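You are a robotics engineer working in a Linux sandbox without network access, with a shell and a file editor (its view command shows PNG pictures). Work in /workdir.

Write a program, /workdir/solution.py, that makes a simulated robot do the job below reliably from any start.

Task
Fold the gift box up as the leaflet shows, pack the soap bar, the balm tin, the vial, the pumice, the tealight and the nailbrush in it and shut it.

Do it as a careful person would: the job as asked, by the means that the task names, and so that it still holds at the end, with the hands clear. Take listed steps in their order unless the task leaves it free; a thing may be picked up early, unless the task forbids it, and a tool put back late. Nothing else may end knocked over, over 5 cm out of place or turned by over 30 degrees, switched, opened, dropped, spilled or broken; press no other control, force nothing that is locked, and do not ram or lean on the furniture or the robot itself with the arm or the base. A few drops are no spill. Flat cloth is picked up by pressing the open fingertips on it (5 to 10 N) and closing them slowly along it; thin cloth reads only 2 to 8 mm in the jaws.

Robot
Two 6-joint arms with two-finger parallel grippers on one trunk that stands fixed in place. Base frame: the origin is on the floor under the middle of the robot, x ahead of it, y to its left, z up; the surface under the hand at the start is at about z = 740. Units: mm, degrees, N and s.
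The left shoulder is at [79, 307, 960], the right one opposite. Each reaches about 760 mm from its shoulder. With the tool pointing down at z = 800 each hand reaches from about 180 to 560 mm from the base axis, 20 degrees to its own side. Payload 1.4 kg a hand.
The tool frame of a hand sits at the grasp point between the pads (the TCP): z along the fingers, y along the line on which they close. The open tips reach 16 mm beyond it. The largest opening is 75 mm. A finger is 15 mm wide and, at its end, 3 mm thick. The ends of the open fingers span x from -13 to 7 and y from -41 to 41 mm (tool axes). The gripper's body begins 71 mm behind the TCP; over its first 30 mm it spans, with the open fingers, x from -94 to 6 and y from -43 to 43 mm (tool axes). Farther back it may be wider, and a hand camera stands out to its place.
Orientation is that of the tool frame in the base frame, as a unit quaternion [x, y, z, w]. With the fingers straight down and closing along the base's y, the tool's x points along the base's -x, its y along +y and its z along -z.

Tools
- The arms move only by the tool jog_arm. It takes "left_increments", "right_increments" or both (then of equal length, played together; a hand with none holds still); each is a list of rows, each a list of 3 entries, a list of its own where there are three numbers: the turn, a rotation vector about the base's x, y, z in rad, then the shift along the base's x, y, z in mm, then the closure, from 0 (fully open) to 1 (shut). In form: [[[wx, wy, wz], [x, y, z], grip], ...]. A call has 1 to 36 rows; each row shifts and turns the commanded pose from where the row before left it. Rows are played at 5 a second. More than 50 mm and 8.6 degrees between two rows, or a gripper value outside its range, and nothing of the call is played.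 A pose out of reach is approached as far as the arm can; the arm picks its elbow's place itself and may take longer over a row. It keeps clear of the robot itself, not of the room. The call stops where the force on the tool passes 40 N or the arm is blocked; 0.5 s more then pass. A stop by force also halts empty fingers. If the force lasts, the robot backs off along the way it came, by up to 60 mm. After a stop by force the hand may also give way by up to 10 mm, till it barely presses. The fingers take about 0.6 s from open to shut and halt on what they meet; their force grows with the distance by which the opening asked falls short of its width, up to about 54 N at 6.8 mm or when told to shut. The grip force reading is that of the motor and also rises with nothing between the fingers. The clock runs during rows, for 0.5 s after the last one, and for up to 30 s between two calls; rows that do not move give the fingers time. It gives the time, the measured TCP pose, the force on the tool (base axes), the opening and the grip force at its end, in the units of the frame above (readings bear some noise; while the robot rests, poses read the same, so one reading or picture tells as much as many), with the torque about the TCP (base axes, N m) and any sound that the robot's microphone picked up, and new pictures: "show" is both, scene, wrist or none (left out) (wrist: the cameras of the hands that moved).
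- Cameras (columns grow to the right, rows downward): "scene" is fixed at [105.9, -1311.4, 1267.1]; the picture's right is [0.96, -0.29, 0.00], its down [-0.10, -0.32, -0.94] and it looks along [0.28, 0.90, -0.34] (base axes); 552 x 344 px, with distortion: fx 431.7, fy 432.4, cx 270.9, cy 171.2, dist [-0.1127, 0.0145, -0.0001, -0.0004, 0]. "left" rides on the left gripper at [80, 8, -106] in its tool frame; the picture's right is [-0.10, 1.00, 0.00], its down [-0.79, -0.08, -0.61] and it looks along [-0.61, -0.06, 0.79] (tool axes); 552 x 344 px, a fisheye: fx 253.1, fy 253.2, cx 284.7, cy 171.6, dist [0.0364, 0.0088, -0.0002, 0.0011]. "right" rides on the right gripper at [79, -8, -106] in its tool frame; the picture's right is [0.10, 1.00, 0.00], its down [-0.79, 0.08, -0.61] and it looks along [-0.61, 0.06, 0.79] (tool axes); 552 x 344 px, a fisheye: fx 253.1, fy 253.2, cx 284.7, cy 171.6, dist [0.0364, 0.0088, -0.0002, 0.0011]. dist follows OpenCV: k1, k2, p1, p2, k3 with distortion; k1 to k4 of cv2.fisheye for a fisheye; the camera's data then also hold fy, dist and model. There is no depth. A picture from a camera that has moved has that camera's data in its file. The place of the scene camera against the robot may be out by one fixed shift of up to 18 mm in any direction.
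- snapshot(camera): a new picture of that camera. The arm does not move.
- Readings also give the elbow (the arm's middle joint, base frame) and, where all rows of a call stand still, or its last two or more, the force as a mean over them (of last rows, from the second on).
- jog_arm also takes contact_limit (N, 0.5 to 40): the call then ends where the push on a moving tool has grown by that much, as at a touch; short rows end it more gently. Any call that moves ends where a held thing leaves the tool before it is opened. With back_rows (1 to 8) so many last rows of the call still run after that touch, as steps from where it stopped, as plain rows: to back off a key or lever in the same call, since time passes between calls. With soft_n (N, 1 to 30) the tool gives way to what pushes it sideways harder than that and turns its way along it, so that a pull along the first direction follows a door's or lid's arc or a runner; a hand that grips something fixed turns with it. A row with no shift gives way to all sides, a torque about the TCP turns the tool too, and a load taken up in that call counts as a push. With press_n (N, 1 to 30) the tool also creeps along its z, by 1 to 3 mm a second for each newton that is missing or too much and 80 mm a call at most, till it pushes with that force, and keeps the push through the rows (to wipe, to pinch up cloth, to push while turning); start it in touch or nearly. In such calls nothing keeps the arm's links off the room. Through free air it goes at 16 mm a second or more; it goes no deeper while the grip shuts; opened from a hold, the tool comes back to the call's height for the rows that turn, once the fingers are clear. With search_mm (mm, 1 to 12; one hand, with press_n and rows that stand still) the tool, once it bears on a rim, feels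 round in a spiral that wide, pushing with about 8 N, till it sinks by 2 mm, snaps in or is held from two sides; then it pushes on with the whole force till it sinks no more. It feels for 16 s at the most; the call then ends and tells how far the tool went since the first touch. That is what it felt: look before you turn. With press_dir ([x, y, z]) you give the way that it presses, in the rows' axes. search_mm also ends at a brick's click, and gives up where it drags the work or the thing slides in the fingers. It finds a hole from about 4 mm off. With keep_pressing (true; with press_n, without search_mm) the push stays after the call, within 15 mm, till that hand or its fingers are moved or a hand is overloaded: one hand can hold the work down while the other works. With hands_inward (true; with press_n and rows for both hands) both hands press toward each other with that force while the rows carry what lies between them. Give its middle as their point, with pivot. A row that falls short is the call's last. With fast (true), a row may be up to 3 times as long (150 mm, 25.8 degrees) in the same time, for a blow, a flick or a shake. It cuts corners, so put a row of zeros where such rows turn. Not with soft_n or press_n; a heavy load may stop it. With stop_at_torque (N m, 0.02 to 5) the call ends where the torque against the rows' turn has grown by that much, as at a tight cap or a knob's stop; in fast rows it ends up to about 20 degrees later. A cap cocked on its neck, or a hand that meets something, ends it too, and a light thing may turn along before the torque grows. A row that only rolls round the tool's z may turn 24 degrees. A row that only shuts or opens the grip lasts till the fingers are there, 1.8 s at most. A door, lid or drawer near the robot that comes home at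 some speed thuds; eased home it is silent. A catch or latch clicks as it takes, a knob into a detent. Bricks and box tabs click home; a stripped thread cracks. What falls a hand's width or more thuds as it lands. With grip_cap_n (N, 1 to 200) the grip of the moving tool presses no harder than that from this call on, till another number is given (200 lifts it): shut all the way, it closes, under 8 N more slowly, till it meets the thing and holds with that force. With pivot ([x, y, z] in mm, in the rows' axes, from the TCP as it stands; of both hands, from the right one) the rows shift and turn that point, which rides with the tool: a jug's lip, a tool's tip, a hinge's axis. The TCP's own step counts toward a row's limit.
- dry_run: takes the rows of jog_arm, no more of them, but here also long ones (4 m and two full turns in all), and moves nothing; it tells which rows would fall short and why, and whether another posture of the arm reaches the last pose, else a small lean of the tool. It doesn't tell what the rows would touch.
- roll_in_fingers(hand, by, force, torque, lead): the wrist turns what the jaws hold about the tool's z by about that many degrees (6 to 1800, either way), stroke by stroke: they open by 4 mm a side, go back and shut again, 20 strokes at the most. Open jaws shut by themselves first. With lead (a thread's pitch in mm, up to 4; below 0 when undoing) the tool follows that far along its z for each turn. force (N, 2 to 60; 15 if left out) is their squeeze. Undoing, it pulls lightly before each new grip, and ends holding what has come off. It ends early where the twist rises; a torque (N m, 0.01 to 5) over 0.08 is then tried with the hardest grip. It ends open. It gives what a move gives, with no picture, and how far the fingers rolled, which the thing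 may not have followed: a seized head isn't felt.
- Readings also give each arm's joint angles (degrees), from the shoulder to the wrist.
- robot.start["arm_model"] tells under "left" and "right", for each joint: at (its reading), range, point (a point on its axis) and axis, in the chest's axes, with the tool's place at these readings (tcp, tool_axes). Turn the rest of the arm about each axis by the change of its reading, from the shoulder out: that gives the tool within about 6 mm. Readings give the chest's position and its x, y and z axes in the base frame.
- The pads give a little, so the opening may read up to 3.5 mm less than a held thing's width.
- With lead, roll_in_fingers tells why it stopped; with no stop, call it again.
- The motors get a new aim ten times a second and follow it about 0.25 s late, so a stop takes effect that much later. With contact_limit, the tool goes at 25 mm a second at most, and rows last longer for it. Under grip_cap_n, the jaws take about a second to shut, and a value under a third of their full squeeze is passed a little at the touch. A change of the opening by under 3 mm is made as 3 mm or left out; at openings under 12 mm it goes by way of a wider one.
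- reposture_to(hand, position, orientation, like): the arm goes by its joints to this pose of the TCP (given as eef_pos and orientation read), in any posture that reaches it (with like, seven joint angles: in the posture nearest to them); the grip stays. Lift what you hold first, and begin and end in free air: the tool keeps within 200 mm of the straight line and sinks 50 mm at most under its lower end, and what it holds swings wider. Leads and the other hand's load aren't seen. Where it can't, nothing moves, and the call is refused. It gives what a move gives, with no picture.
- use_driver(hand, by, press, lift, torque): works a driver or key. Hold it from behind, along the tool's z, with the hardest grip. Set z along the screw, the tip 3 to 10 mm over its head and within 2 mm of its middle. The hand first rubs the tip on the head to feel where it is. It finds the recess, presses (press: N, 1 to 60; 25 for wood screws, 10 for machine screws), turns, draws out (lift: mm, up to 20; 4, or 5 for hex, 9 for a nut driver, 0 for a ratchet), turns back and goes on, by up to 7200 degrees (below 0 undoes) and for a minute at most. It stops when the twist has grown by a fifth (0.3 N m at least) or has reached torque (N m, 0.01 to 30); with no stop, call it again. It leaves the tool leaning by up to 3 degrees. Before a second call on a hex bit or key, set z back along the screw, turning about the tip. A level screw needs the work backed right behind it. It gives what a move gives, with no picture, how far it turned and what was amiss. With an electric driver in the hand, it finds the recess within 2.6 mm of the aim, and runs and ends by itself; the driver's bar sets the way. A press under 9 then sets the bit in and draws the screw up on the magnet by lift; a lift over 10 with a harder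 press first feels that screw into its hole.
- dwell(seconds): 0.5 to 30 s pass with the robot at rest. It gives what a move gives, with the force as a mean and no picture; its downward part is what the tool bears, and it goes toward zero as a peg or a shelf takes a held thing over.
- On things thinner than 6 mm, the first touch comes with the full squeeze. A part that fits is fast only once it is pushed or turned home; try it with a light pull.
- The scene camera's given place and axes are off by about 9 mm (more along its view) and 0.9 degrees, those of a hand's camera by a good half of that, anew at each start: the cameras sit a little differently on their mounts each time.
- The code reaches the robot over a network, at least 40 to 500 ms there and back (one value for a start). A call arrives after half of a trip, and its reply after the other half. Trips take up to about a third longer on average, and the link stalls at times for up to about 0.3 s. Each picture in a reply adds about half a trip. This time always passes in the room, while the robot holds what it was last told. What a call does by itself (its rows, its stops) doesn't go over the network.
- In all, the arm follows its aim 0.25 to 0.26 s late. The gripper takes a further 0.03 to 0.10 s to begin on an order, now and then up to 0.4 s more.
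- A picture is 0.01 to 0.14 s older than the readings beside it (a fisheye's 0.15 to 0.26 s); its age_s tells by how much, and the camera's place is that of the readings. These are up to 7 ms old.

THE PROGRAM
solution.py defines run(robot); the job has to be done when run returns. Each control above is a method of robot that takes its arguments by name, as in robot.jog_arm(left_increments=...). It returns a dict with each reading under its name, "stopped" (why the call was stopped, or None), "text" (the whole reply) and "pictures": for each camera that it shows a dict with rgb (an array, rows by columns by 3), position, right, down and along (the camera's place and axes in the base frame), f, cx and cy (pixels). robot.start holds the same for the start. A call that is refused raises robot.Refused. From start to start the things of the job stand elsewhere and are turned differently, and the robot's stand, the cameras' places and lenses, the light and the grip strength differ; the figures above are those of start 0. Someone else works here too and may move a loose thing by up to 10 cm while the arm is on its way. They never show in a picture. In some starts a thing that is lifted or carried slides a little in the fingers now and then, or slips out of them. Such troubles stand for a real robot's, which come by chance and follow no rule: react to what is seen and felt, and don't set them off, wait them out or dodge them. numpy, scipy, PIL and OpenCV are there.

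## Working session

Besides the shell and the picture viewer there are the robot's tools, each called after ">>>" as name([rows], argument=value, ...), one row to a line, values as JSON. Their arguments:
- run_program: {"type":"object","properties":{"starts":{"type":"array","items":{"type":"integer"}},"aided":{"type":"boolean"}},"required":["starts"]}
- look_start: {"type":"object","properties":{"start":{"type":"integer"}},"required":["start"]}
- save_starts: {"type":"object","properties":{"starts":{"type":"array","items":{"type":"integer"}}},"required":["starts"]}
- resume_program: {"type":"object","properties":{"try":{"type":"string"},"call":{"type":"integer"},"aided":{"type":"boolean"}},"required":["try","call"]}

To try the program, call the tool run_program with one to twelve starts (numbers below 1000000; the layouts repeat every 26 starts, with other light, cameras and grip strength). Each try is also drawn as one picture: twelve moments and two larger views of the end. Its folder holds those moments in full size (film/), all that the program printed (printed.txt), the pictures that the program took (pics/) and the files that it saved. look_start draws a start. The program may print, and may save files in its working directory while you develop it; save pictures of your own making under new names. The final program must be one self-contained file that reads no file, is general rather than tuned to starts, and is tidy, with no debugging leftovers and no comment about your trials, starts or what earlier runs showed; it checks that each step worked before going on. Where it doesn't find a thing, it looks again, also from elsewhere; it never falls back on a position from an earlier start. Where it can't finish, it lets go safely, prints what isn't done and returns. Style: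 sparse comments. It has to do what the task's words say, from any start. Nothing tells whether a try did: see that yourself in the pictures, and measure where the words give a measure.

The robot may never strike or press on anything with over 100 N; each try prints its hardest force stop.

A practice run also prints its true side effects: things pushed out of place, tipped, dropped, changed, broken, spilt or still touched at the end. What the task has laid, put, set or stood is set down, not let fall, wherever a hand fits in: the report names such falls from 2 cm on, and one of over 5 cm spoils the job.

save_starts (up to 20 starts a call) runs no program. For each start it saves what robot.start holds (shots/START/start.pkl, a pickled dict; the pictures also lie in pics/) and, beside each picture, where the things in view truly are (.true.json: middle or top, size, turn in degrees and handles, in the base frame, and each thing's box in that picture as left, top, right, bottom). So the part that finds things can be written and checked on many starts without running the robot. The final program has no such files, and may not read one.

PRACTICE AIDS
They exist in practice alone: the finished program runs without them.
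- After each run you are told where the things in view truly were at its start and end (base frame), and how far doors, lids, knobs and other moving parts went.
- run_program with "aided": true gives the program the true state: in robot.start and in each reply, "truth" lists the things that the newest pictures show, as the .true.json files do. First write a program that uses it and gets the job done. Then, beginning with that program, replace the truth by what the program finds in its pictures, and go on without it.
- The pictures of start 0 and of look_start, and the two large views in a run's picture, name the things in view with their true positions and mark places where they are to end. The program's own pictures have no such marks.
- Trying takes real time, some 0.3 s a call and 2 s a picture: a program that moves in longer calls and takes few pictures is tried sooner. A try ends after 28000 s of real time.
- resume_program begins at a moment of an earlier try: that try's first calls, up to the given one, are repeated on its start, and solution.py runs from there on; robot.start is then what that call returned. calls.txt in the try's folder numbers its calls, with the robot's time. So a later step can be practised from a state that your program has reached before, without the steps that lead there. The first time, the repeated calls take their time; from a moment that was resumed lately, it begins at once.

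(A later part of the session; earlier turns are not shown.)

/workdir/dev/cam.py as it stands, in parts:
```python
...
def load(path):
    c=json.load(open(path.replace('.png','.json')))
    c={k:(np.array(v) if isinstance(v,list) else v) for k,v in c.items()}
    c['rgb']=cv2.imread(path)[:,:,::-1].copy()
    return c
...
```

```bash
cd /workdir; cat src/f_moves.py src/g_fold.py
```

```text
# ---------------------------------------------------------------- keeping clear


def make_hand():
    """Balls that cover a hand: place in the tool frame, radius, and the finger that carries each (or 0)."""
    balls = []
    for s in (1, -1):
        for h, t in ((2, 3.2), (14, 5.5), (28, 8.3), (42, 13.5), (56, 19), (68, 24)):
            balls += [(7 - t / 2, s * t / 2, 16 - h, t / 2, s), (-h / 2, s * t / 3, 16 - h, 1 + t / 3, s),
                      (-5 - h, 2 * s, 16 - h, 3, s)]
    balls += [(x, y, -86, 19, 0) for x in (-79, -44, -9) for y in (-28, 0, 28)]
    balls += [(x, y, -115, 16, 0) for x in (-66, -22) for y in (-47, 47)]
    return np.array(balls + [(-44, 0, -125, 36, 0), (-44, 0, -166, 46, 0), (72, 0, -128, 26, 0), (30, 0, -135, 22, 0)], float)


HAND = make_hand()
FINGERS = int(np.count_nonzero(HAND[:, 4]))
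LINK_RADII = vec(42, 38, 38, 38, 38, 42)
# Something to stay above: middle, heading, half sizes and top.
Block = namedtuple("Block", "at turn half top")
TRUNK = Block(vec(-145, 0), 0, vec(300, 420), 850)


def tool(yaw, lean_u=0.0, lean_v=0.0):
    """Tool axes: the fingers' slanted edge faces yaw, and the hand leans toward +u and +v by so many degrees."""
    return spin(vec(-lean_v, lean_u, 0)) @ rz(yaw) @ DOWN


def closure(width):
    return 1 - width / 75


def low_corner(R, y=0.0):
    """The lowest point of a fingertip's end."""
    return vec(-0.5 - 7 * np.clip(R[2, 0] / 0.1, -1, 1), y, 16)


def finger_bulge(R, toward, height):
    """How far the shut fingers stand out from their tip in a direction, up to a height above it."""
    h = np.arange(0, 71, 2.0)
    thick = np.interp(h, (0, 30, 40, 71), (3, 8.3, 12.8, 25.6))
    P = np.concatenate([np.c_[x, s * y, -h] for s in (1, -1) for x, y in ((7.5 + 0 * h, thick), (-7.5 - h, 3 + 0 * h))]) @ R.T
    return (P[P[:, 2] <= height + 4] @ toward).max()


def by_cost(*ranges):
    """All combinations of (values, best, cost per unit), the cheapest first."""
    grid = np.array(np.meshgrid(*[r[0] for r in ranges], indexing="ij"), float).reshape(len(ranges), -1).T
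    cost = sum(((grid[:, k] - best) * weight) ** 2 for k, (_, best, weight) in enumerate(ranges))
    return grid[np.argsort(cost, kind="stable")]


def gap_between(a, b):
    return (np.linalg.norm(a[:, None, :3] - b[None, :, :3], axis=2) - a[:, None, 3] - b[None, :, 3]).min()


class Mover(Cell):
    """Chooses poses that are in reach and clear, and travels between them."""

    def __init__(self, robot):
        super().__init__(robot)
        self.blocks = {"trunk": TRUNK}
        self.holder = None

    def balls(self, arm, q=None, grip=None):
        p, R, points, _ = arm.true_chain(arm.goal if q is None else q)
        local = HAND[:, :3] + np.outer(HAND[:, 4], (0, 37.5 * (1 - (arm.grip if grip is None else grip)), 0))
        links = points[3] + np.linspace(0, 1, len(LINK_RADII))[:, None] * (points[2] - points[3])
        return np.r_[np.c_[p + local @ R.T, HAND[:, 3]], np.c_[links, LINK_RADII]]

    def gap_to_box(self, balls, angles, skip=()):
        P, gap = (balls[:, :3] - vec(*self.box[:2], TABLE)) @ rz(self.box[2]), np.inf
        for name, (R, t) in fold_frames(angles).items():
            if name not in skip:
                X = (P - t) @ R
                gap = min(gap, (np.hypot(np.maximum(outside(name, X[:, :2]), 0), X[:, 2] - CARD / 2) - balls[:, 3]).min())
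        return gap - CARD / 2

    def gap_to_room(self, balls):
        gap = (balls[:, 2] - balls[:, 3]).min() - TABLE
        for block in self.blocks.values():
            X = np.abs((balls[:, :2] - block.at) @ rz(block.turn)[:2, :2]) - block.half
            X = np.c_[X, balls[:, 2] - block.top]
            gap = min(gap, (np.linalg.norm(np.maximum(X, 0), axis=1) + np.minimum(X.max(1), 0) - balls[:, 3]).min())
        return gap

    def rate(self, arm, aims, avoid=None, shapes=None, least=-np.inf):
        """The least room along aims (mm, or like amounts), and the balls that the arm sweeps."""
        q, grip, room, swept = None, arm.grip, np.inf if aims else -np.inf, []
        for aim in aims:
            q, free = arm.solve(*self.to_world(aim.at - aim.R @ aim.point, aim.R), q)
            room = min(room, 2.5 * free)
            if room < least:
                break
            grip = grip if aim.grip is None else aim.grip
            balls = self.balls(arm, q, grip)
            lead = arm.strain(q, aim.point, rz(self.box[2]) @ aim.push)
            swept += [balls[9:]] + ([self.balls(arm, q + lead, grip)[FINGERS:]] if aim.push.any() else [])
            room = min(room, 2.5 * arm.room(q + lead), self.gap_to_room(balls[FINGERS:]),
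                       self.gap_to_room(balls[:FINGERS][HAND[:FINGERS, 2] < -20]),
                       *[self.gap_to_box(balls[FINGERS:], shape) for shape in ([aim.shape or self.angles] + (shapes or []))])
            if avoid is not None:
                room = min(room, *[gap_between(b, avoid) - 10 for b in swept[-2:]])
            if room < least:
                break
        return room, np.concatenate(swept or [np.zeros((0, 4))])

    def fitting(self, arm, options, make, enough=14, **limits):
        """(room, option, swept balls): first those with room enough, in their order, then the tight ones."""
        tight = []
        for option in options:
            room, swept = self.rate(arm, make(*option), least=2, **limits)
            if room >= enough:
                yield room, option, swept
            elif room >= 2:
                tight.append((room, option, swept))
        yield from sorted(tight, key=lambda t: -t[0])

    def choose(self, arm, options, make, **limits):
        for _, option, _ in self.fitting(arm, options, make, **limits):
            return option
        raise Trouble(f"the {arm.name} hand has no room for its next move")

    def way(self, arm, goal, grip):
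        """Joint angles to pass through on a clear way to the goal, or None."""
        others, known = self.balls(self.other(arm)), {}

        def gap(q):
            balls = self.balls(arm, q, grip)
            return min(self.gap_to_room(balls), self.gap_to_box(balls, self.angles), gap_between(balls, others) - 10)

        need = np.clip(min(gap(arm.goal), gap(goal)) - 4, -4, 12)

        def clear(a, b):
            key = a.tobytes() + b.tobytes()
            if key not in known:
                count = int(np.abs((b - a) / (1.5, 1.5, 2, 3, 4, 6)).max()) + 1
                known[key] = all(gap(a + (b - a) * k / count) > need for k in sorted(range(1, count + 1), key=lambda k: k * 7 % count))
            return known[key]

        def asides(q):
            shifts = [vec(arm.side * out, -up, -fold, 0, 0, 0) for out in (0, 20, 45) for up, fold in ((0, 0), (8, 0), (18, 0), (30, -10), (45, -10))]
            return [np.clip(q + d, arm.low + 2, arm.high - 2) for d in shifts]

        def length(path):
            return sum(np.abs((b - a) / (1, 1, 1, 2, 2, 4)).max() for a, b in zip(path, path[1:]))

        paths = sorted(([arm.goal, a, b, goal] for a in asides(arm.goal) for b in asides(goal)), key=length)
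        return next((p[1:] for p in paths if clear(p[0], p[1]) and clear(p[2], p[3]) and clear(p[1], p[2])), None)

    def park_pose(self, arm):
        return vec(arm.side * 12, 0, 90, 75, 90, 0)

    def travel(self, arm, goal, grip=None, alone=False, **options):
        """Go through free air to joint angles or an aim, sending the other arm aside if need be."""
        if isinstance(goal, Aim):
            goal, grip = self.joints(arm, goal), goal.grip
        grip, other = arm.grip if grip is None else grip, self.other(arm)
        path = self.way(arm, goal, min(grip, arm.grip))
        if path is None and not alone:
            self.park(other)
            path = self.way(arm, goal, min(grip, arm.grip))
        if path is None:
            raise Trouble(f"the {arm.name} hand finds no clear way")
        track, q0 = [], arm.goal
        for q in path:
            poses = [arm.chain(q0 + t * (q - q0))[:2] for t in np.linspace(0, 1, 7)]
            size = max(max(np.linalg.norm(b[0] - a[0]) / 40, np.linalg.norm(spin_of(b[1] @ a[1].T)) / 7.5)
                       for a, b in zip(poses, poses[1:]))
            count = int(np.ceil(6 * size - 1e-6))
            track += [(q0 + (q - q0) * k / count, grip, np.zeros(6)) for k in range(1, count + 1)]
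            q0 = q
        return self.run({arm: track or [(goal, grip, np.zeros(6))]}, **{"rest": 1, **options})

    def park(self, arm):
        if arm is self.holder:
            self.unhold()
        self.travel(arm, self.park_pose(arm), alone=True)

    def run(self, tracks, **options):
        """Play tracks that must not be stopped."""
        reply = self.play(tracks, **options)
        if reply["stopped"]:
            raise Trouble("a move was stopped: " + str(reply["stopped"]))
        return reply

    def move(self, arm, aims, step=12.0, **options):
        return self.run({arm: self.sweep(arm, aims, step)}, **options)

    def wait(self, seconds):
        return self.take(self.robot.dwell(seconds=seconds))

    def hold_aims(self, arm, force, u, v, yaw, lean_u, lean_v):
        R = tool(arm.side * yaw, lean_u, arm.side * lean_v)
        at, tip = vec(u, v, CARD), low_corner(R)
        return [Aim(at + (0, 0, 62), R, tip, 1.0), Aim(at + (0, 0, 9), R, tip), Aim(at, R, tip, push=vec(0, 0, -3)),
                Aim(at, R, tip, push=vec(0, 0, -force))]

    def prepare(self, arm, options, make, places, force):
        """Bring a hand to the start of its best option while the other presses the box's floor down at one of the places."""
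        other, best = self.other(arm), (0, None, None)
        leans = by_cost((range(-80, 81, 20), -20, 0.4), (range(-45, 16, 15), -10, 1), (range(0, 41, 10), 20, 1),
                        (range(len(places)), 0, 15))
        holds = [(*places[int(k)], *o) for *o, k in leans[:200]]
        if self.holder is other and self.held[:2] in places:
            holds.insert(0, self.held)

        def pressing(*hold):
            down = self.hold_aims(other, force, *hold)
            p, R = self.to_world(down[-1].at - down[-1].R @ down[-1].point, down[-1].R)
            fingers = np.c_[p + HAND[:FINGERS, :3] @ R.T, HAND[:FINGERS, 3]]
            return down[::-3] if min(self.gap_to_box(fingers, shape, ("floor",)) for shape in shapes) > 6 else []

        for room, option, swept in islice(self.fitting(arm, options, make), 8):
            shapes = [aim.shape for aim in make(*option) if aim.shape] + [self.angles]
            free, hold, _ = next(self.fitting(other, holds, pressing, 10, avoid=swept, shapes=shapes), (0, None, None))
            best = max(best, (min(room, free), option, hold), key=lambda b: b[0])
            if best[0] >= 10:
                break
        self.note(arm, best)
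        room, option, hold = best
        if option is None:
            raise Trouble(f"the {arm.name} hand has no room for its next move")
        if self.holder is not other or hold is not self.held:
            self.unhold()
        self.travel(arm, make(*option)[0])
        down = self.hold_aims(other, force, *hold)
        if self.holder is None:
            self.travel(other, down[0], alone=True)
            self.move(other, down[1:2], 16)
        self.move(other, down[3 if self.holder else 2:], 5, rest=1)
        self.holder, self.held, self.pressing = other, hold, down[-1]
        return option

    def note(self, arm, best):
        pass

    def unhold(self):
        arm, self.holder = self.holder, None
        if arm:
            off = self.pressing._replace(push=np.zeros(3))
            self.move(arm, [off._replace(push=vec(0, 0, -2)), off._replace(at=off.at + (0, 0, 8)), off._replace(at=off.at + (0, 0, 62))], 16)


# ---------------------------------------------------------------- folding

UP = vec(0, 0, 1)
TAG = {1: "L", -1: "R"}


class Folder(Mover):
    def arm_at(self, s):
        return self.left if s > 0 else self.right

    def shape(self, **angles):
        return {**self.angles, **angles}

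    def pry(self, arm, R, pad, hinge, out, r, squeeze, lift, first, top):
        """Raise a flat panel's edge by friction with a pad, then get under it and swing it up to the angle top."""
        def edge(a, under, n, f):
            return Aim(hinge + r * (out * cos(a) + UP * sin(a)) - UP * under, R, pad,
                       push=-out * (n * cos(a) + f * sin(a)) + UP * (f * cos(a) - n * sin(a)))

        def on_table(gap, n=0):
            return Aim(hinge + out * (r + gap), R, pad, push=-out * n - 3 * UP)

        def with_holder(aims, step):
            track, holder = self.sweep(arm, aims, step), self.holder
            drag = [self.pressing._replace(push=self.pressing.push + 0.3 * out * max(0, -out @ aim.push)) for aim in (aims[-1],)]
            self.run({arm: track, holder: self.sweep(holder, drag, 5)}, rest=1)

        self.move(arm, [Aim(hinge + out * (r + 6) + UP * 10, R, pad)], 16)
        self.move(arm, [on_table(6), on_table(0)], 4)
        with_holder([on_table(0, squeeze)], 4)
        self.tell("squeezed", arm, pad)
        self.move(arm, [edge(a, 0, squeeze, lift * min(1, 2.7 * a / first)) for a in np.linspace(0, first, 9)[1:]], 4, rest=2)
        self.tell("pried", arm, pad)
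        with_holder([Aim(hinge + out * (r + 8) + UP * 0.45 * r, R, pad)], 6)
        self.move(arm, [Aim(hinge + out * (r + 6) + UP, R, pad)], 6)
        self.tell("under", arm, pad)
        self.move(arm, [edge(a, 14, squeeze / 2 * (1 - a / 70), 0.75 * lift) for a in np.linspace(np.degrees(np.arcsin(18 / r)), top, 7)], 7)
        self.tell("up", arm, pad)

    def fold_side(self, s):
        arm, name, out = self.arm_at(s), "side" + TAG[s], vec(0, s, 0)
        hinge = vec(0, s * 106.4, 0.5)

        def pose(lean):
            R = tool(0, lean, s * 12)
            return R, low_corner(R, s * 25)

        def push(a, f, lean):
            normal = UP * cos(a) - out * sin(a)
            return Aim(hinge + UP + 38 * (out * cos(a) + UP * sin(a)) - 1.5 * normal, *pose(lean), closure(50), f * normal, self.shape(**{name: a}))

        def outline(lean):
            start = Aim(hinge + out * 55.4 + UP * 62, *pose(lean), closure(50))
            return [start, start._replace(at=hinge + out * 49.4, push=-16 * out), push(90, 3, lean), push(140, 3, lean)]

        lean, = self.prepare(arm, by_cost((range(-45, 16, 5), -3, 1)), outline, [(0, -s * 28), (0, -s * 45)], 20)
        self.pry(arm, *pose(lean), hinge, out, 49.4, 16, 6, 38, 70)
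        self.move(arm, [push(a, 3, lean) for a in range(80, 156, 15)], 10)
        self.wait(6)
        self.tell("over", arm)
        self.move(arm, [push(a, 0, lean) for a in (115, 95, 70)] + [outline(lean)[0]._replace(at=hinge + out * 15 + UP * 68)], 16)
        self.angles[name] = 82.0

    def fold_ear(self, s, e):
        """Push low with the fingers leaning away, or the side tips inward and the ear's corner jams."""
        arm, name = self.arm_at(s), ("fear" if e < 0 else "bear") + TAG[s]
        hinge = vec(e * 73.2, s * 108.5, 14)

        def facing(a):
            return vec(-e * sin(a), -s * cos(a), 0)

        def axes(a, yaw, ahead, out):
            return tool(yaw, ahead, s * np.interp(a, (45, 135), (out, 0)))

        def jams(*pose):
            return any(finger_bulge(axes(a, *pose), facing(a), 40) - finger_bulge(axes(a, *pose), facing(a), 0) > most
                       for a, most in ((5, 2), (30, 2), (50, 16), (90, 34), (150, 30)))

        def push(a, f, *pose, up=0):
            R, normal = axes(a, *pose), facing(a)
            at = hinge + 44 * vec(e * cos(a), -s * sin(a), 0) - normal * (1.5 + finger_bulge(R, normal, 40))
            return Aim(at + UP * (up - (R @ (low_corner(R) - TIP))[2]), R, TIP, 1.0, f * normal, self.shape(**{name: max(a, 0)}))

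        def outline(*pose):
            return [] if jams(*pose) else [push(-35, 0, *pose, up=48), push(0, 1, *pose), push(45, 1, *pose),
                                           push(90, 1, *pose), push(140, 1, *pose), push(80, 0, *pose, up=55)]

        options = by_cost((range(-180, 180, 15), 0, 0.02), (range(-40, 21, 10), 0, 0.7), (range(10, 41, 10), 10, 1))
        pose = self.prepare(arm, options, outline, [(0, -s * 45), (-e * 40, -s * 55)], 12)
        self.move(arm, [push(-35, 0, *pose)] + [push(a, min(1, max(a, 0) / 15), *pose) for a in range(-10, 141, 15)], 10)
        self.wait(5)
        self.tell("held", arm)
        self.move(arm, [push(a, 0, *pose, up=up) for a, up in ((120, 0), (100, 6), (80, 25), (75, 55))], 14)
        self.angles[name] = 85.0

    def right_side(self, s):
        """Push a side upright again."""
        arm = self.arm_at(s)

        def aims(lean):
            R = tool(0, lean, s * 12)
            return [Aim(vec(0, s * v, w), R, low_corner(R, s * 25), closure(50), vec(0, -s * f, 0))
                    for v, w, f in ((148, 70, 0), (146, 28, 0), (122, 32, 1), (106, 34, 2), (125, 36, 0), (130, 70, 0))]

        lean, = self.prepare(arm, by_cost((range(-45, 16, 5), -3, 1)), aims, [(0, -s * 45), (-40, -s * 55), (40, -s * 55)], 12)
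        self.move(arm, aims(lean)[1:4], 10)
        self.wait(4)
        self.tell("upright", arm)
        self.move(arm, aims(lean)[4:], 12)

    def front_pose(self, arm, lean_u, lean_v, width, outer):
        """Jaws across the front wall: the axes and the tip of the outer or the inner pad."""
        R = tool(-90 * arm.side, lean_u, arm.side * lean_v)
        return R, low_corner(R, np.sign(R[0, 1]) * (-width if outer else width) / 2)

    def on_inner(self, v, front, top, inner, u=-170):
        shape = self.shape(front=front, top=top, inner=inner)
        R, t = fold_frames(shape)["inner"]
        return R @ vec(u, v, 0) + t, R[:, 2], shape

    def raise_front(self, arm):
        out = vec(-1, 0, 0)

        def push(v, lean_v, angles, f, width=30):
            at, normal, shape = self.on_inner(v, *angles)
            return Aim(at, *self.front_pose(arm, -8, lean_v, width, True), closure(width), f * normal, shape)

        def outline(v, lean_v):
            start = Aim(vec(-186.5, v, 62), *self.front_pose(arm, -8, lean_v, 75, True), 0.0)
            return [start, start._replace(at=vec(-180.5, v, 0.5), push=-11 * out), push(v, lean_v, (90, 10, 10), 7),
                    push(v, lean_v, (90, 90, 45), 7)]

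        options = by_cost(((-88, -25, 0, 25, 88), 25 * arm.side, 0.1), ((0, 12, 24), 0, 1))
        v, lean_v = self.prepare(arm, options, outline, [(0, -arm.side * 50), (30, -arm.side * 60)], 18)
        self.pry(arm, *self.front_pose(arm, -8, lean_v, 75, True), vec(-76.6, v, 0.5), out, 103.9, 11, 3.5, 36, 70)
        self.move(arm, [push(v, lean_v, (78, 5, 5), 3, 75), push(v, lean_v, (90, 5, 5), 3.5)], 10)
        self.wait(4)
        self.tell("front", arm)
        for angles in ((90, 30, 10), (90, 60, 10), (90, 90, 10), (90, 90, 30), (90, 90, 50)):
            self.move(arm, [push(v, lean_v, angles, 6)], 6, rest=2)
            self.tell(str(angles), arm)
        self.wait(4)
        self.tell("held", arm)
        self.move(arm, [push(v, lean_v, a, 0) for a in ((90, 90, 10), (85, 60, 20), (60, 50, 20), (45, 40, 20))], 12, rest=3)
        self.tell("off", arm)
        return v, lean_v

    def tell(self, *a):
        pass
```

```bash
cd /workdir; cat dev/devtools.py dev/ghost.py dev/g1.py dev/e4.py dev/build.py
```

```text
import pickle, os, time
np.set_printoptions(precision=1, suppress=True, linewidth=170)

def truth_of(reply):
    return {t['name'].replace('gift box ', ''): t for t in reply.get('truth', [])}

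TN = {'front wall':'front','wall top':'top','inner wall':'inner','back wall':'back','lid':'lid','lid flap':'flap','left side':'sideL','right side':'sideR',
      'left front ear':'fearL','right front ear':'fearR','left back ear':'bearL','right back ear':'bearR','left lid wing':'wingL','right lid wing':'wingR'}

def true_angles(reply):
    return {TN[n]: t['now'] for n, t in truth_of(reply).items() if n in TN}

def true_box(reply):
    b = truth_of(reply).get('gift box')
    return vec(*b['centre'][:2], b['yaw'] + 90) if b else None

def tell(cell, tag, *arms, pt=TIP):
    r = cell.reply; b = truth_of(r).get('gift box')
    s = f"{tag} t{r.get('time',0):.0f}"
    for a in arms:
        p, R = cell.to_box(*a.pose()); g, Rg = cell.to_box(*a.true_chain(a.goal)[:2])
        k = pt if a is arms[-1] else TIP
        s += f" {a.name[0]} tip{p+R@k} lag{p+R@k-g-Rg@k} P{rz(-cell.box[2])@a.pushing(k)}"
    if b: s += f" box{true_box(r)}" + (f" z{b['centre'][2]} tilt{b['tilt']}" if b['tilt'] else '')
    s += ' ' + ' '.join(f'{n}={v:.1f}' for n, v in true_angles(r).items() if abs(v) > 0.25)
    if r.get('stopped'): s += ' STOP ' + str(r['stopped'])
    for k in r:
        if 'reach' in k or 'sound' in k or 'hear' in k or 'microph' in k: s += f' [{k}: {r[k]}]'
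    print(s, flush=True)

def overlay(pic, eye, axes, angles, found=None, S=2):
    im = cv2.resize(pic.rgb[:, :, ::-1].astype(np.uint8), None, fx=S, fy=S, interpolation=cv2.INTER_CUBIC)
    fr = fold_frames(angles); P = rim_points(fr, RIM)[0]
    d = np.linalg.norm(P - eye, axis=1); vis = hits(fr, eye, unit(P - eye)).min(0) > d - 4
    X = (P - eye) @ axes
    for u, v in pic.pixels(X)[vis & (X[:, 2] > 5)]: cv2.circle(im, (int((u + .5) * S), int((v + .5) * S)), 1, (0, 140, 0), -1)
    for u, v in ([] if found is None else found): cv2.circle(im, (int((u + .5) * S), int((v + .5) * S)), 1, (0, 0, 255), -1)
    return im

class Spy:
    def __init__(s, robot): s.robot = robot; s.start = robot.start; s.Refused = robot.Refused; s.n = 0; s.log = []
    def __getattr__(s, k):
        f = getattr(s.robot, k)
        def g(**kw):
            r = f(**kw); s.n += 1
            s.log.append((k, kw, {a: b for a, b in r.items() if a not in ('text', 'pictures')}))
            return r
        return g

def dump(cell, name):
    d = {k: v for k, v in cell.__dict__.items() if k not in ('robot',)}
    n = getattr(cell.robot, 'n', 0) + getattr(cell, 'base_calls', 0)
    d['base_calls'] = n
    def plain(o): return {k: v for k, v in o.__dict__.items()}
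    d['arms'] = {h: plain(a) for h, a in cell.arms.items()}; d.pop('left'); d.pop('right')
    d['reply'] = {k: v for k, v in cell.reply.items() if k != 'pictures'}
    d['holder'] = cell.holder.name if cell.holder else None
    d['blocks'] = {k: tuple(b) for k, b in cell.blocks.items()}
    if 'pressing' in d: d['pressing'] = tuple(d['pressing'])
    keep = {}
    for k, v in d.items():
        try: pickle.dumps(v); keep[k] = v
        except Exception as e: pass
    pickle.dump(keep, open(name + '.state', 'wb')); print('CHECKPOINT', name, 'call', n)

def restore(robot, path, cls=None):
    d = pickle.load(open(path, 'rb')); cls = aided(cls); cell = cls.__new__(cls); arms = {}
    for h, a in d['arms'].items(): arms[h] = Arm.__new__(Arm); arms[h].__dict__.update(a)
    cell.__dict__.update(d); cell.arms = arms; cell.left, cell.right = arms['left'], arms['right']; cell.robot = Spy(robot)
    cell.holder = arms.get(d['holder'])
    cell.blocks = {k: Block(*b) for k, b in cell.blocks.items()}
    if 'pressing' in d: cell.pressing = Aim(*d['pressing'])
    if robot is not None: cell.reply = robot.start
    return cell

def aided(cls):
    class Aided(cls):
        def tell(self, tag, arm=None, pt=TIP):
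            tell(self, tag, *([arm] if arm else []), pt=pt)
        def peek(self):
            r = self.reply
            if true_box(r) is not None:
                b = truth_of(r)['gift box']; self.angles.update(true_angles(r))
                d = true_box(r) - self.box0; d[2] = wrap(d[2])
                self.box = self.cal0 + np.where(np.abs(d) > (1, 1, 1), d, 0)
    return Aided

def setup(robot, cls):
    cell = aided(cls)(Spy(robot))
    cell.box, cell.left.errors, cell.right.errors, cell.cover = pickle.load(open('/workdir/dev/cal1.pkl', 'rb'))
    cell.cal0, cell.box0 = cell.box.copy(), true_box(robot.start)
    L = pickle.load(open('/workdir/dev/layouts.pkl', 'rb'))[1]
    for k, b in enumerate(L['boards']): cell.blocks[k] = Block(b[:2], b[2], vec(130, 60), 748)
    for n, it in L['items'].items(): cell.blocks[n] = Block(it[:2], it[2], vec(30, 19), 767)
    return cell

def A(at, R, point=TIP, grip=None, push=(0, 0, 0)):
    return Aim(vec(*at), R, point, grip, vec(*push))
import sys,pickle,time; sys.path.insert(0,'/workdir/dev')
import numpy as np
from lib import *
import lib
np.set_printoptions(precision=0,suppress=True,linewidth=170)
HOLDS=False
LAY=pickle.load(open('/workdir/dev/layouts.pkl','rb'))
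class Rob:
    def __init__(s,i): s.start=pickle.load(open(f'/workdir/shots/{i}/start.pkl','rb'))
def ghost(cls,i):
    class G(cls):
        rows=0; notes=[]
        def play(self,tracks,rest=0,show=None,**o):
            n=max(len(t) for t in tracks.values())+rest; self.rows+=n+2.5
            for arm,t in tracks.items():
                if t: arm.goal,arm.grip,arm.bias=t[-1]; arm.q=arm.goal.copy(); arm.width=75*(1-arm.grip)
            return {'stopped':None}
        def wait(self,s): self.rows+=5*s
        def note(self,arm,b):
            f=lambda o:','.join(f'{x:.0f}' for x in o) if o is not None else '-'
            self.notes=self.notes+[f"{arm.name[0]}[{f(b[1])}]"+(f"h[{f(b[2])}]" if HOLDS else '')+f"{b[0]:.0f}"]
    c=G(Rob(i)); L=LAY[i]; c.box=L['box'].copy()
    for k,b in enumerate(L['boards']): c.blocks[k]=Block(b[:2],b[2],vec(130,60),748)
    for n,it in L['items'].items(): c.blocks[n]=Block(it[:2],it[2],vec(30,19),767)
    return c
def survey(cls,steps,starts=range(26),verbose=True):
    for i in starts:
        c=ghost(cls,i); t=time.time()
        try: steps(c); res='ok'
        except Trouble as e: res='FAIL '+str(e)
        print(i,c.__dict__.get('box'),res,f'{c.rows/5:.0f}s cpu{time.time()-t:.0f}',' '.join(c.notes).replace('.','').replace('  ',' ') if verbose else '',flush=True)
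from ghost import *
def steps(c):
    c.fold_side(-1); c.fold_side(1); c.unhold()
    x=min(c.to_world(vec(-180,v,0))[0][0] for v in (0,))
    c.box[:2]+=rz(c.box[2])[:2,0]*np.clip(215-x,0,45)
    c.fold_ear(1,-1); c.fold_ear(1,1); c.fold_ear(-1,1); c.fold_ear(-1,-1)
survey(Folder,steps)
def run(robot):
    c = setup(robot, Folder)
    c.note = lambda arm, b: print(arm.name, np.array(b[1]), np.array(b[2]), round(b[0]))
    c.fold_side(-1); c.peek(); c.tell('done')
    c.fold_side(1); c.peek(); c.tell('done')
    c.unhold(); L, R = c.left, c.right
    c.park(L); c.park(R)
    def both(du, w, g): return {a: [Aim(vec(du, a.side * 110, w), tool(0, -10), TIP, g)] for a in (L, R)}
    for a, aims in both(0, 75, closure(45)).items(): c.travel(a, aims[0])
    for k in (both(0, 25, None), both(0, 25, 1.0), both(35, 26, None), both(35, 25, closure(30)), both(35, 75, None)):
        c.run({a: c.sweep(a, aims, 8) for a, aims in k.items()}, rest=4); c.tell('shift', R)
    c.peek()
    for s in (1, -1):
        for e in (-s, s): c.fold_ear(s, e); c.peek(); c.tell('done')
        c.right_side(s); c.peek(); c.tell('done')
    dump(c, 'ears')
    c.raise_front(c.right); c.peek(); dump(c, 'front')
    c.play({R: []}, rest=1, show='both')
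import sys,glob
parts=sorted(glob.glob('/workdir/src/[a-y]_*.py'))
s=''.join(open(p).read() for p in parts)
open('/workdir/dev/lib.py','w').write(s)
if len(sys.argv)>1: s+='\n\n'+open('/workdir/dev/devtools.py').read()+'\n\n'+open(sys.argv[1]).read()
else: s+=open('/workdir/src/z_run.py').read()
open('/workdir/solution.py','w').write(s)
```

```bash
cd /workdir; ls runs/020_start1 runs/020_start1/film runs/018_start1 start0/pics tmp pics | head -120; tail -60 runs/020_start1/printed.txt | cut -c1-260
```

```text
pics:

runs/018_start1:
calls.txt
film
film.png
printed.txt
solution.py

runs/020_start1:
calls.txt
ears.state
film
film.png
front.state
pics
printed.txt
solution.py

runs/020_start1/film:
00_0s.png
01_21s.png
02_43s.png
03_64s.png
04_85s.png
05_103s.png
06_119s.png
07_142s.png
08_174s.png
09_210s.png
10_247s.png
11_263s.png

start0/pics:
000_left.json
000_left.png
000_right.json
000_right.png
000_scene.json
000_scene.png

tmp:
fits1.pkl
m.png
m2.png
s0_left.png
s0_right.png
s0_scene.png
scenes0.png
scenes1.png
scenes2.png
right [-5.] [  0.  28. -20. -15.  30.] 17
squeezed t16 r tip[  -4.8 -151.1    0.7] lag[-4.7  4.7  0.2] P[ 0.7 14.9 -3.5] box[362. -56.  -7.] 
pried t21 r tip[  -5.  -141.7   29.5] lag[-5.   3.6 -1.4] P[ 0.5 15.7 -4.3] box[362. -56.  -7.] sideR=35.7
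under t25 r tip[  -0.9 -160.4    2.5] lag[-0.9  1.5  1. ] P[ 0.  -0.  -0.3] box[362. -56.  -7.] sideR=13.8
up t28 r tip[   0.1 -129.9   33.8] lag[ 0.2 -6.6  0.9] P[0.  5.7 0. ] box[363. -56.  -7.] sideR=58.3
over t36 r tip[  5.4 -54.4  32.4] lag[-0.4 -6.2  7.7] P[ 0.5  4.  -7.6] box[363. -56.  -7.] sideR=137.4 bearR=-5.9 fearR=-5.9
done t38 box[363. -56.  -7.] sideR=80.3 bearR=-0.8 fearR=-0.8
left [-5.] [  0. -28.   0. -15.  20.] 20
squeezed t53 l tip[ -2.7 149.2   0.8] lag[-2.7 -6.6  0.3] P[  0.5 -14.3  -3. ] box[363. -56.  -7.] sideR=80.3 fearR=-0.8
pried t58 l tip[ -2.5 143.5  21.9] lag[-2.5 -1.8 -9. ] P[  0.  -15.4  -1.3] box[363. -56.  -7.] sideL=24.4 sideR=80.3 fearR=-0.8
under t62 l tip[ -0.7 161.6   1.8] lag[-0.7 -0.2  0.3] P[0.  0.  0.1] box[363. -56.  -7.] sideL=6.7 sideR=80.3 fearR=-0.8
up t64 l tip[  0.7 138.4  31.8] lag[ 0.7 15.1 -1.1] P[-0.  -7.  -0.1] box[363. -56.  -7.] sideL=43.2 sideR=80.3 fearR=-0.8 bearR=-0.8
over t73 l tip[ 6.8 59.2 26.9] lag[ 1.  11.   2.2] P[ 0.4 -4.2 -5. ] box[363. -56.  -7.] sideL=134.8 sideR=80.3 bearL=-1.1 fearL=-1.1 fearR=-0.8 bearR=-0.8
done t75 box[363. -56.  -7.] sideL=78.6 sideR=80.3 bearL=-1.2 fearL=-1.2 fearR=-0.8 bearR=-0.8
shift t90 r tip[  -1.  -109.2   25.1] lag[-0.9  0.8  0.1] P[ 0.1 -0.2  0.3] box[363. -56.  -7.] sideR=80.3 sideL=78.6 fearR=-0.8 fearL=-1.2 bearL=-1.2 bearR=-0.8
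shift t92 r tip[  -0.6 -108.1   24.5] lag[-0.5  1.9 -0.5] P[ 0.3 -0.9  0.2] box[362. -55.  -7.] sideR=89.3 sideL=89.2 fearR=-0.7 fearL=-1.2 bearL=-1.2 bearR=-0.8
shift t95 r tip[  33.1 -107.4   25.6] lag[-1.9  2.7 -0.3] P[ 0.5 -0.5 -0.2] box[395. -59.  -7.] z743.0 tilt1 sideR=89.5 sideL=89.8 fearR=-0.7 fearL=-1.2 bearL=-1.2 bearR=-0.8
shift t96 r tip[  34.7 -108.5   25.4] lag[-0.3  1.5  0.4] P[ 0.1 -0.4 -0.1] box[395. -59.  -7.] sideR=80.4 sideL=78.6 fearR=-0.7 fearL=-1.2 bearR=-0.8 bearL=-1.2
shift t99 r tip[  35.1 -108.8   74.1] lag[ 0.2  1.2 -0.9] P[ 0.2 -0.3  0.1] box[395. -59.  -7.] sideL=78.6 sideR=80.4 fearL=-1.2 fearR=-0.7 bearL=-1.2 bearR=-0.8
left [ 30. -10.  10.] [  0. -45. -20. -15.  20.] 22
held t117 l tip[-111.7   94.5   14.9] lag[-47.1  44.2  -0.2] P[ 5.6 -4.4 -5.6] box[395. -60.  -7.] fearL=34.8 sideR=80.3 fearR=-0.7 sideL=93.4
done t119 box[396. -60.  -7.] sideR=80.3 fearL=16.2 fearR=-0.7 bearR=-0.8
left [75.  0. 10.] [-40. -55.   0. -15.  20.] 11
held t139 l tip[71.1 65.  13.1] lag[10.1 10.5 -0.9] P[-1.9 -0.4  0.9] box[394. -59.  -6.] bearL=104.8 sideR=80.3 fearR=-0.7 sideL=92.0
done t142 box[394. -59.  -6.] bearL=60.1 sideR=80.3 fearR=-0.7 sideL=75.3
left [-5.] [-40. -55.   0. -15.  20.] 19
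upright t153 l tip[ 7.  80.4 40.3] lag[ 1.2 -1.2  0.6] P[-0.4 -1.5  0.2] box[395. -59.  -6.] sideL=92.4 sideR=80.2 fearR=-0.7 bearL=60.1 fearL=16.2
done t154 box[395. -59.  -6.] sideL=78.8 sideR=80.2 fearR=-0.7 bearL=60.1 fearL=16.2
right [-30.   0.  10.] [  0.  45. -20. -15.  20.] 11
held t174 r tip[ 48.6 -71.8  13.3] lag[-1.8 -4.5 -0.7] P[-0.4 -0.3 -0.4] box[395. -58.  -6.] bearR=135.0 sideL=78.8 sideR=81.8 bearL=60.1 fearL=16.2
done t176 box[395. -58.  -6.] bearR=78.2 sideL=78.8 bearL=60.1 fearL=16.2 sideR=77.5
right [-30. -10.  10.] [  0.  45. -20. -15.  20.] 22
held t191 r tip[-100.8  -76.9   15.5] lag[-36.2 -26.6   0.4] P[ 4.7  2.2 -5.3] box[398. -58.  -5.] fearR=79.4 sideL=78.7 bearL=60.0 fearL=16.2 sideR=92.0
done t193 box[398. -58.  -5.] sideL=78.7 fearR=44.5 bearL=60.0 fearL=16.2
right [-5.] [  0.  45. -20. -15.  20.] 27
upright t203 r tip[  8.7 -81.4  41. ] lag[2.9 0.2 1.2] P[-0.3  2.2 -1.1] box[398. -58.  -5.] sideR=92.1 sideL=78.7 bearR=78.1 bearL=60.0 fearR=44.5 fearL=16.2
done t205 box[398. -58.  -5.] sideL=78.7 sideR=80.7 bearL=60.0 bearR=78.1 fearL=16.2 fearR=44.5
CHECKPOINT ears call 77
right [-88.   0.] [ 0. 50.  0.  0. 20.] 11
squeezed t223 r tip[-167.2  -93.1    0.2] lag[13.3 -5.1 -0.3] P[ 8.1  1.5 -1.2] box[404. -55.  -1.] sideL=78.6 fearR=64.6 bearL=59.9 front=0.3 fearL=16.2
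pried t229 r tip[-95.3 -63.8  72.5] lag[65.4 24.2 10.9] P[ 0.1  0.1 -0.6] box[405. -55.  -1.] sideL=63.1 fearR=44.5 bearL=59.9 fearL=18.0 front=0.6 sideR=77.1
under t234 r tip[-185.4  -89.8    2.1] lag[ 1.2 -1.8  0.6] P[ 0.3 -0.1 -0.6] box[405. -55.  -1.] sideL=63.1 fearR=44.5 bearL=59.9 front=0.6 fearL=18.0
up t238 r tip[-94.1 -83.3  88.3] lag[18.   4.8  4.1] P[-0.1 -0.  -1.4] box[405. -55.  -1.] sideL=63.1 fearR=45.4 bearL=59.9 fearL=18.0 front=0.6 sideR=64.6
front t245 r tip[-35.3 -80.4 102.5] lag[20.8  7.6  5.8] P[ 0.3  0.3 -0.6] box[405. -55.  -1.] sideL=63.1 fearR=45.4 bearL=59.9 fearL=18.0 sideR=64.6 front=0.6
(90, 30, 10) t247 r tip[ -8.8 -80.2  91.1] lag[26.5  7.8  2.9] P[ 0.2  0.1 -0.6] box[405. -55.  -1.] sideL=63.1 sideR=64.6 bearL=59.9 fearR=45.4 fearL=18.0 front=0.6 bearR=78.0
(90, 60, 10) t249 r tip[-14.  -85.9  62.9] lag[ 7.2  2.2 -7.4] P[ 0.1  0.2 -0.1] box[405. -55.  -1.] sideL=63.1 sideR=64.6 fearR=45.4 bearL=59.9 fearL=18.0 front=0.6 bearR=78.0
(90, 90, 10) t250 r tip[-32.8 -93.5  34.3] lag[-15.   -5.5 -13.3] P[ 0.2 -0.1 -1.1] box[405. -55.  -1.] fearR=45.4 sideR=64.6 sideL=63.1 bearL=59.9 fearL=18.0 front=0.6 bearR=78.0
(90, 90, 30) t252 r tip[-50.7 -97.8  19.4] lag[-29.   -9.7 -15.8] P[-0.2  0.2  0.7] box[405. -55.  -1.] fearR=44.2 sideL=63.1 sideR=64.6 bearL=59.9 front=0.6 fearL=18.0
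(90, 90, 50) t254 r tip[-66.4 -98.9  11. ] lag[-36.7 -10.9 -13.9] P[-0.3 -0.2  0.2] box[405. -55.  -1.] fearR=15.2 sideL=63.1 sideR=66.0 bearL=59.9 front=0.6 fearL=18.0
held t258 r tip[-66.5 -99.   11. ] lag[-36.7 -10.9 -13.9] P[-0.3 -0.2  0.2] box[405. -55.  -1.] fearR=15.2 sideL=63.1 sideR=66.0 bearL=59.9 front=0.6 fearL=17.9
off t262 r tip[-88.2 -88.4  81.3] lag[ 0.6 -0.4 -0.4] P[0.1 0.3 0.2] box[405. -55.  -1.] sideL=63.1 fearR=28.9 bearL=59.9 fearL=17.9 front=0.6 sideR=66.0
CHECKPOINT front call 98
```

View /workdir/start0/pics/000_scene.png

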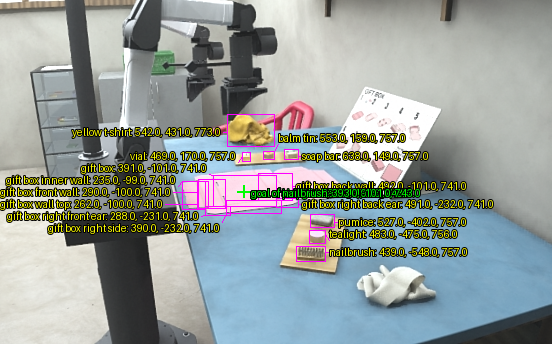

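View /workdir/runs/020_start1/film.png

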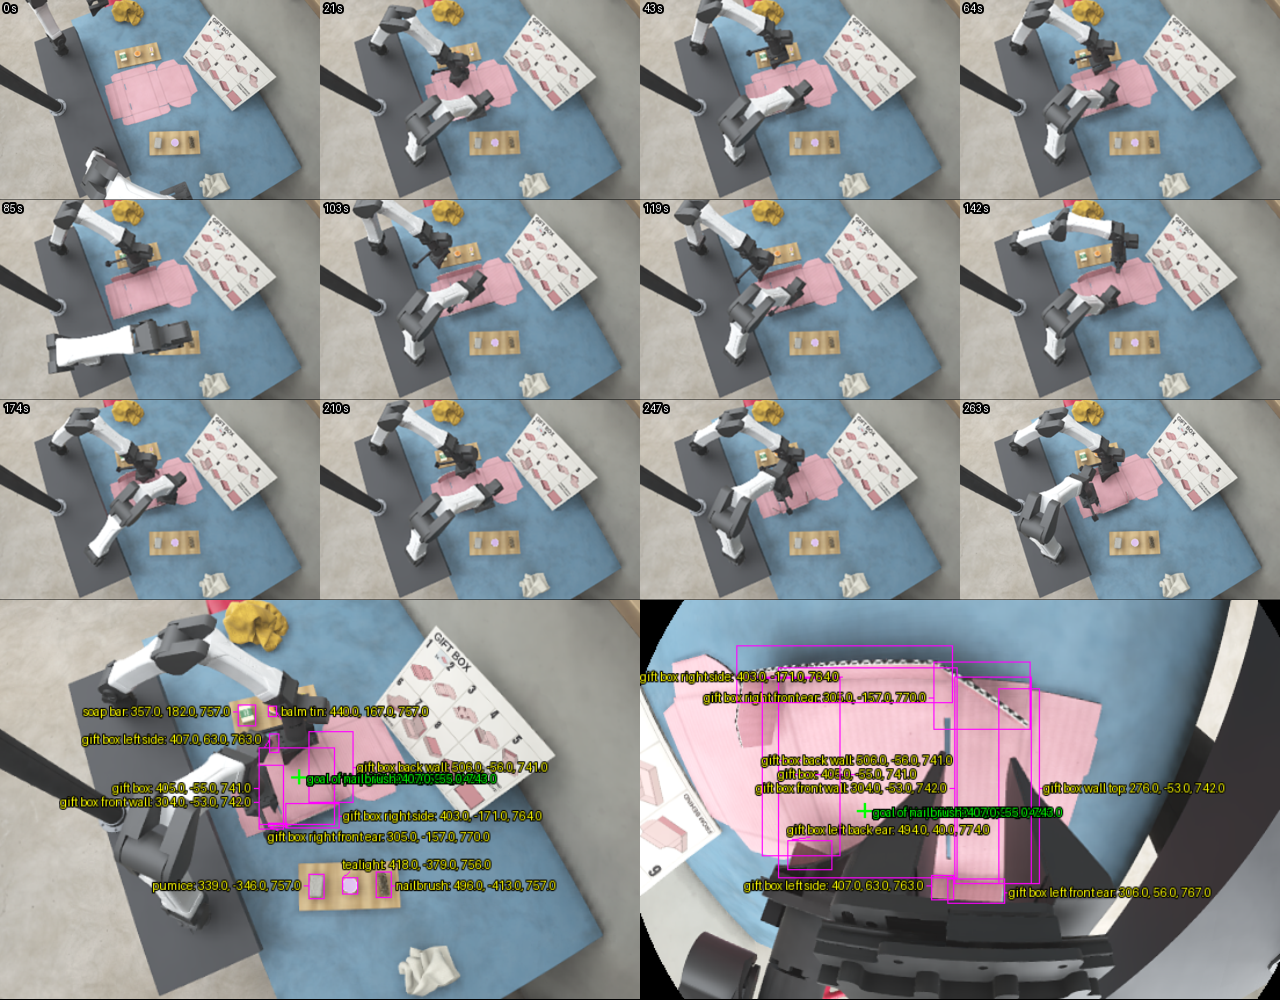

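```bash
cd /workdir; python -c "
import pickle,numpy as np
np.set_printoptions(precision=0,suppress=True,linewidth=200)
L=pickle.load(open('dev/layouts.pkl','rb'))
for i in range(26):
    l=L[i]; print(i,l['box'],[b for b in l['boards']], [k for k in l if k not in('box','boards','items')])
print(L[1])
"; cat shots/1/pics/000_scene.true.json | head -c 3000
```

```text
0 [ 391. -101.   -1.] [array([553., 159.,  -7.]), array([ 483., -475.,   59.])] []
1 [362. -56.  -7.] [array([440., 167., -10.]), array([ 418., -379.,  157.])] []
2 [376. -50. -12.] [array([430., 266.,  50.]), array([ 442., -373.,  174.])] []
3 [342.  39.  22.] [array([491., 331.,  -3.]), array([ 486., -255.,   -8.])] []
4 [337.  56.  17.] [array([448., 342.,   7.]), array([ 492., -281.,   45.])] []
5 [379. -36. -32.] [array([473., 259.,  36.]), array([ 443., -377.,  -23.])] []
6 [379.   0. -10.] [array([555., 327., 204.]), array([ 523., -254.,  -14.])] []
7 [330.  44. -22.] [array([ 471.,  317., -146.]), array([ 466., -307.,  159.])] []
8 [ 401. -133.   16.] [array([402., 228., 102.]), array([ 499., -425.,   75.])] []
9 [ 317. -169.   -9.] [array([437., 144., -21.]), array([ 439., -466.,   16.])] []
10 [361. -64.  -2.] [array([450., 171., 178.]), array([ 423., -433., -164.])] []
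11 [430. -66. -15.] [array([454., 184., 181.]), array([ 522., -413.,   42.])] []
12 [364. -45.  11.] [array([399., 266.,  40.]), array([ 500., -360., -167.])] []
13 [460.  27.  29.] [array([593., 335., 186.]), array([ 583., -301.,   36.])] []
14 [428. -20.   5.] [array([522., 316., 247.]), array([ 454., -280.,  205.])] []
15 [404. -22.   3.] [array([498., 275.,  91.]), array([ 405., -381.,  -42.])] []
16 [340. -57.  -4.] [array([443., 269., -44.]), array([ 479., -319.,  192.])] []
17 [390.  77.   4.] [array([485., 352.,  30.]), array([ 431., -264., -139.])] []
18 [ 337. -144.    2.] [array([396., 207., 166.]), array([ 489., -398., -150.])] []
19 [340.  47.   3.] [array([ 421.,  320., -170.]), array([ 465., -332.,  -86.])] []
20 [ 378. -129.    1.] [array([455., 196., 193.]), array([ 502., -427.,  135.])] []
21 [390. -24.  14.] [array([555., 311.,  22.]), array([ 543., -297.,   12.])] []
22 [389. -46.  16.] [array([551., 265., 151.]), array([ 453., -371.,  -38.])] []
23 [365.  58. -14.] [array([418., 364., -53.]), array([ 472., -275.,   87.])] []
24 [ 333. -167.  -13.] [array([498., 171., 200.]), array([ 459., -476.,  -46.])] []
25 [362. -16.  17.] [array([531., 288., 155.]), array([ 505., -295.,   -3.])] []
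{'box': array([362., -56.,  -7.]), 'items': {'soap bar': array([357., 182., -96.]), 'balm tin': array([ 440.,  167., -110.]), 'vial': array([ 524.,  151., -103.]), 'pumice': array([ 339., -346.,   59.]), 'tealight': array([ 418., -379.,   67.]), 'nailbrush': array([ 496., -413.,   73.])}, 'boards': [array([440., 167., -10.]), array([ 418., -379.,  157.])]}
{"time_s": 0.0, "things": [{"name": "gift box", "centre": [362.0, -56.0, 741.0], "size": [213.0, 153.0, 3.0], "yaw": -97.0, "tilt": 0, "foot_top_z": [740.0, 743.0], "box": [211, 125, 275, 198]}, {"name": "soap bar", "centre": [357.0, 182.0, 757.0], "size": [55.0, 36.0, 19.0], "yaw": -96.0, "tilt": 0, "foot_top_z": [748.0, 767.0], "box": [205, 90, 220, 108]}, {"name": "gift box inside", "top": [364.0, -56.0, 743.0], "size": [186.0, 116.0], "yaw": -97.0}, {"name": "balm tin", "centre": [440.0, 167.0, 757.0], "size": [41.0, 41.0, 18.0], "yaw": -110.0, "tilt": 0, "foot_top_z": [748.0, 766.0], "box": [231, 87, 243, 100]}, {"name": "vial", "centre": [524.0, 151.0, 757.0], "size": [61.0, 30.0, 18.0], "yaw": -103.0, "tilt": 0, "foot_top_z": [748.0, 766.0], "box": [256, 80, 266, 97]}, {"name": "pumice", "centre": [339.0, -346.0, 757.0], "size": [56.0, 36.0, 19.0], "yaw": 59.0, "tilt": 0, "foot_top_z": [748.0, 767.0], "box": [266, 236, 279, 257]}, {"name": "tealight", "centre": [418.0, -379.0, 756.0], "size": [38.0, 38.0, 16.0], "yaw": 67.0, "tilt": 0, "foot_top_z": [748.0, 764.0], "box": [295, 239, 308, 253]}, {"name": "nailbrush", "centre": [496.0, -413.0, 757.0], "size": [62.0, 28.0, 19.0], "yaw": 73.0, "tilt": 0, "foot_top_z": [748.0, 767.0], "box": [324, 234, 337, 256]}, {"name": "yellow t-shirt", "centre": [492.0, 481.0, 773.0], "corners": [[498.0, 368.0, 749.0], [599.0, 448.0, 742.0], [516.0, 581.0, 748.0], [404.0, 495.0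, 787.0]], "top_z": 854.0, "own_corners": [[507.0, 525.0, 741.0], [512.0, 470.0, 741.0], [511.0, 382.0, 741.0], [441.0, 526.0, 741.0]], "lies_open": 0.19, "neck": [490.0, 451.0, 797.0], "box": [192, -1, 249, 45]}, {"name": "muslin", "centre": [504.0, -653.0, 754.0], "corners": [[574.0, -698.0, 751.0], [579.0, -621.0, 741.0], [449.0, -607.0, 741.0], [434.0, -672.0, 753.0]], "top_z": 789.0, "own_corners": [[494.0, -583.0, 741.0], [440.0, -628.0, 741.0], [534.0, -691.0, 767.0], [579.0, -621.0, 741.0]], "lies_open": 0.22, "box": [343, 298, 398, 342]}, {"name": "brush board", "centre": [418.0, -379.0, 744.0], "size": [120.0, 260.0, 8.0], "yaw": 67.0, "tilt": 0, "foot_top_z": [740.0, 748.0], "box": [257, 225, 346, 268]}, {"name": "soap board", "centre": [440.0, 167.0, 744.0], "size": [120.0, 260.0, 8.0], "yaw": -100.0, "tilt": 0, "foot_top_z": [740.0, 748.0], "box": [197, 73, 278, 119]}, {"name": "gift box left front ear", "centre": [276.0, 86.0, 741.0], "handles": [[252.0, 79.0, 741.0]], "moves": "turns", "axis": [0.12, 0.99, 0.0], "pivot": [305.0, 83.0, 741.0], "now": -0.0, "shut_open": [90.0, 0.0], "box": [191, 125, 212, 142]}, {"name": "gift box left side", "centre": [378.0, 74.0, 741.0], "moves": "turns", "axis": [0.99, -0.12, 0.0], "pivot": [375.0, 50.0, 741.0], "now": 0.0, "shut_open": [90.0, 0.0], "box": [208, 113, 254, 138]}]}
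```

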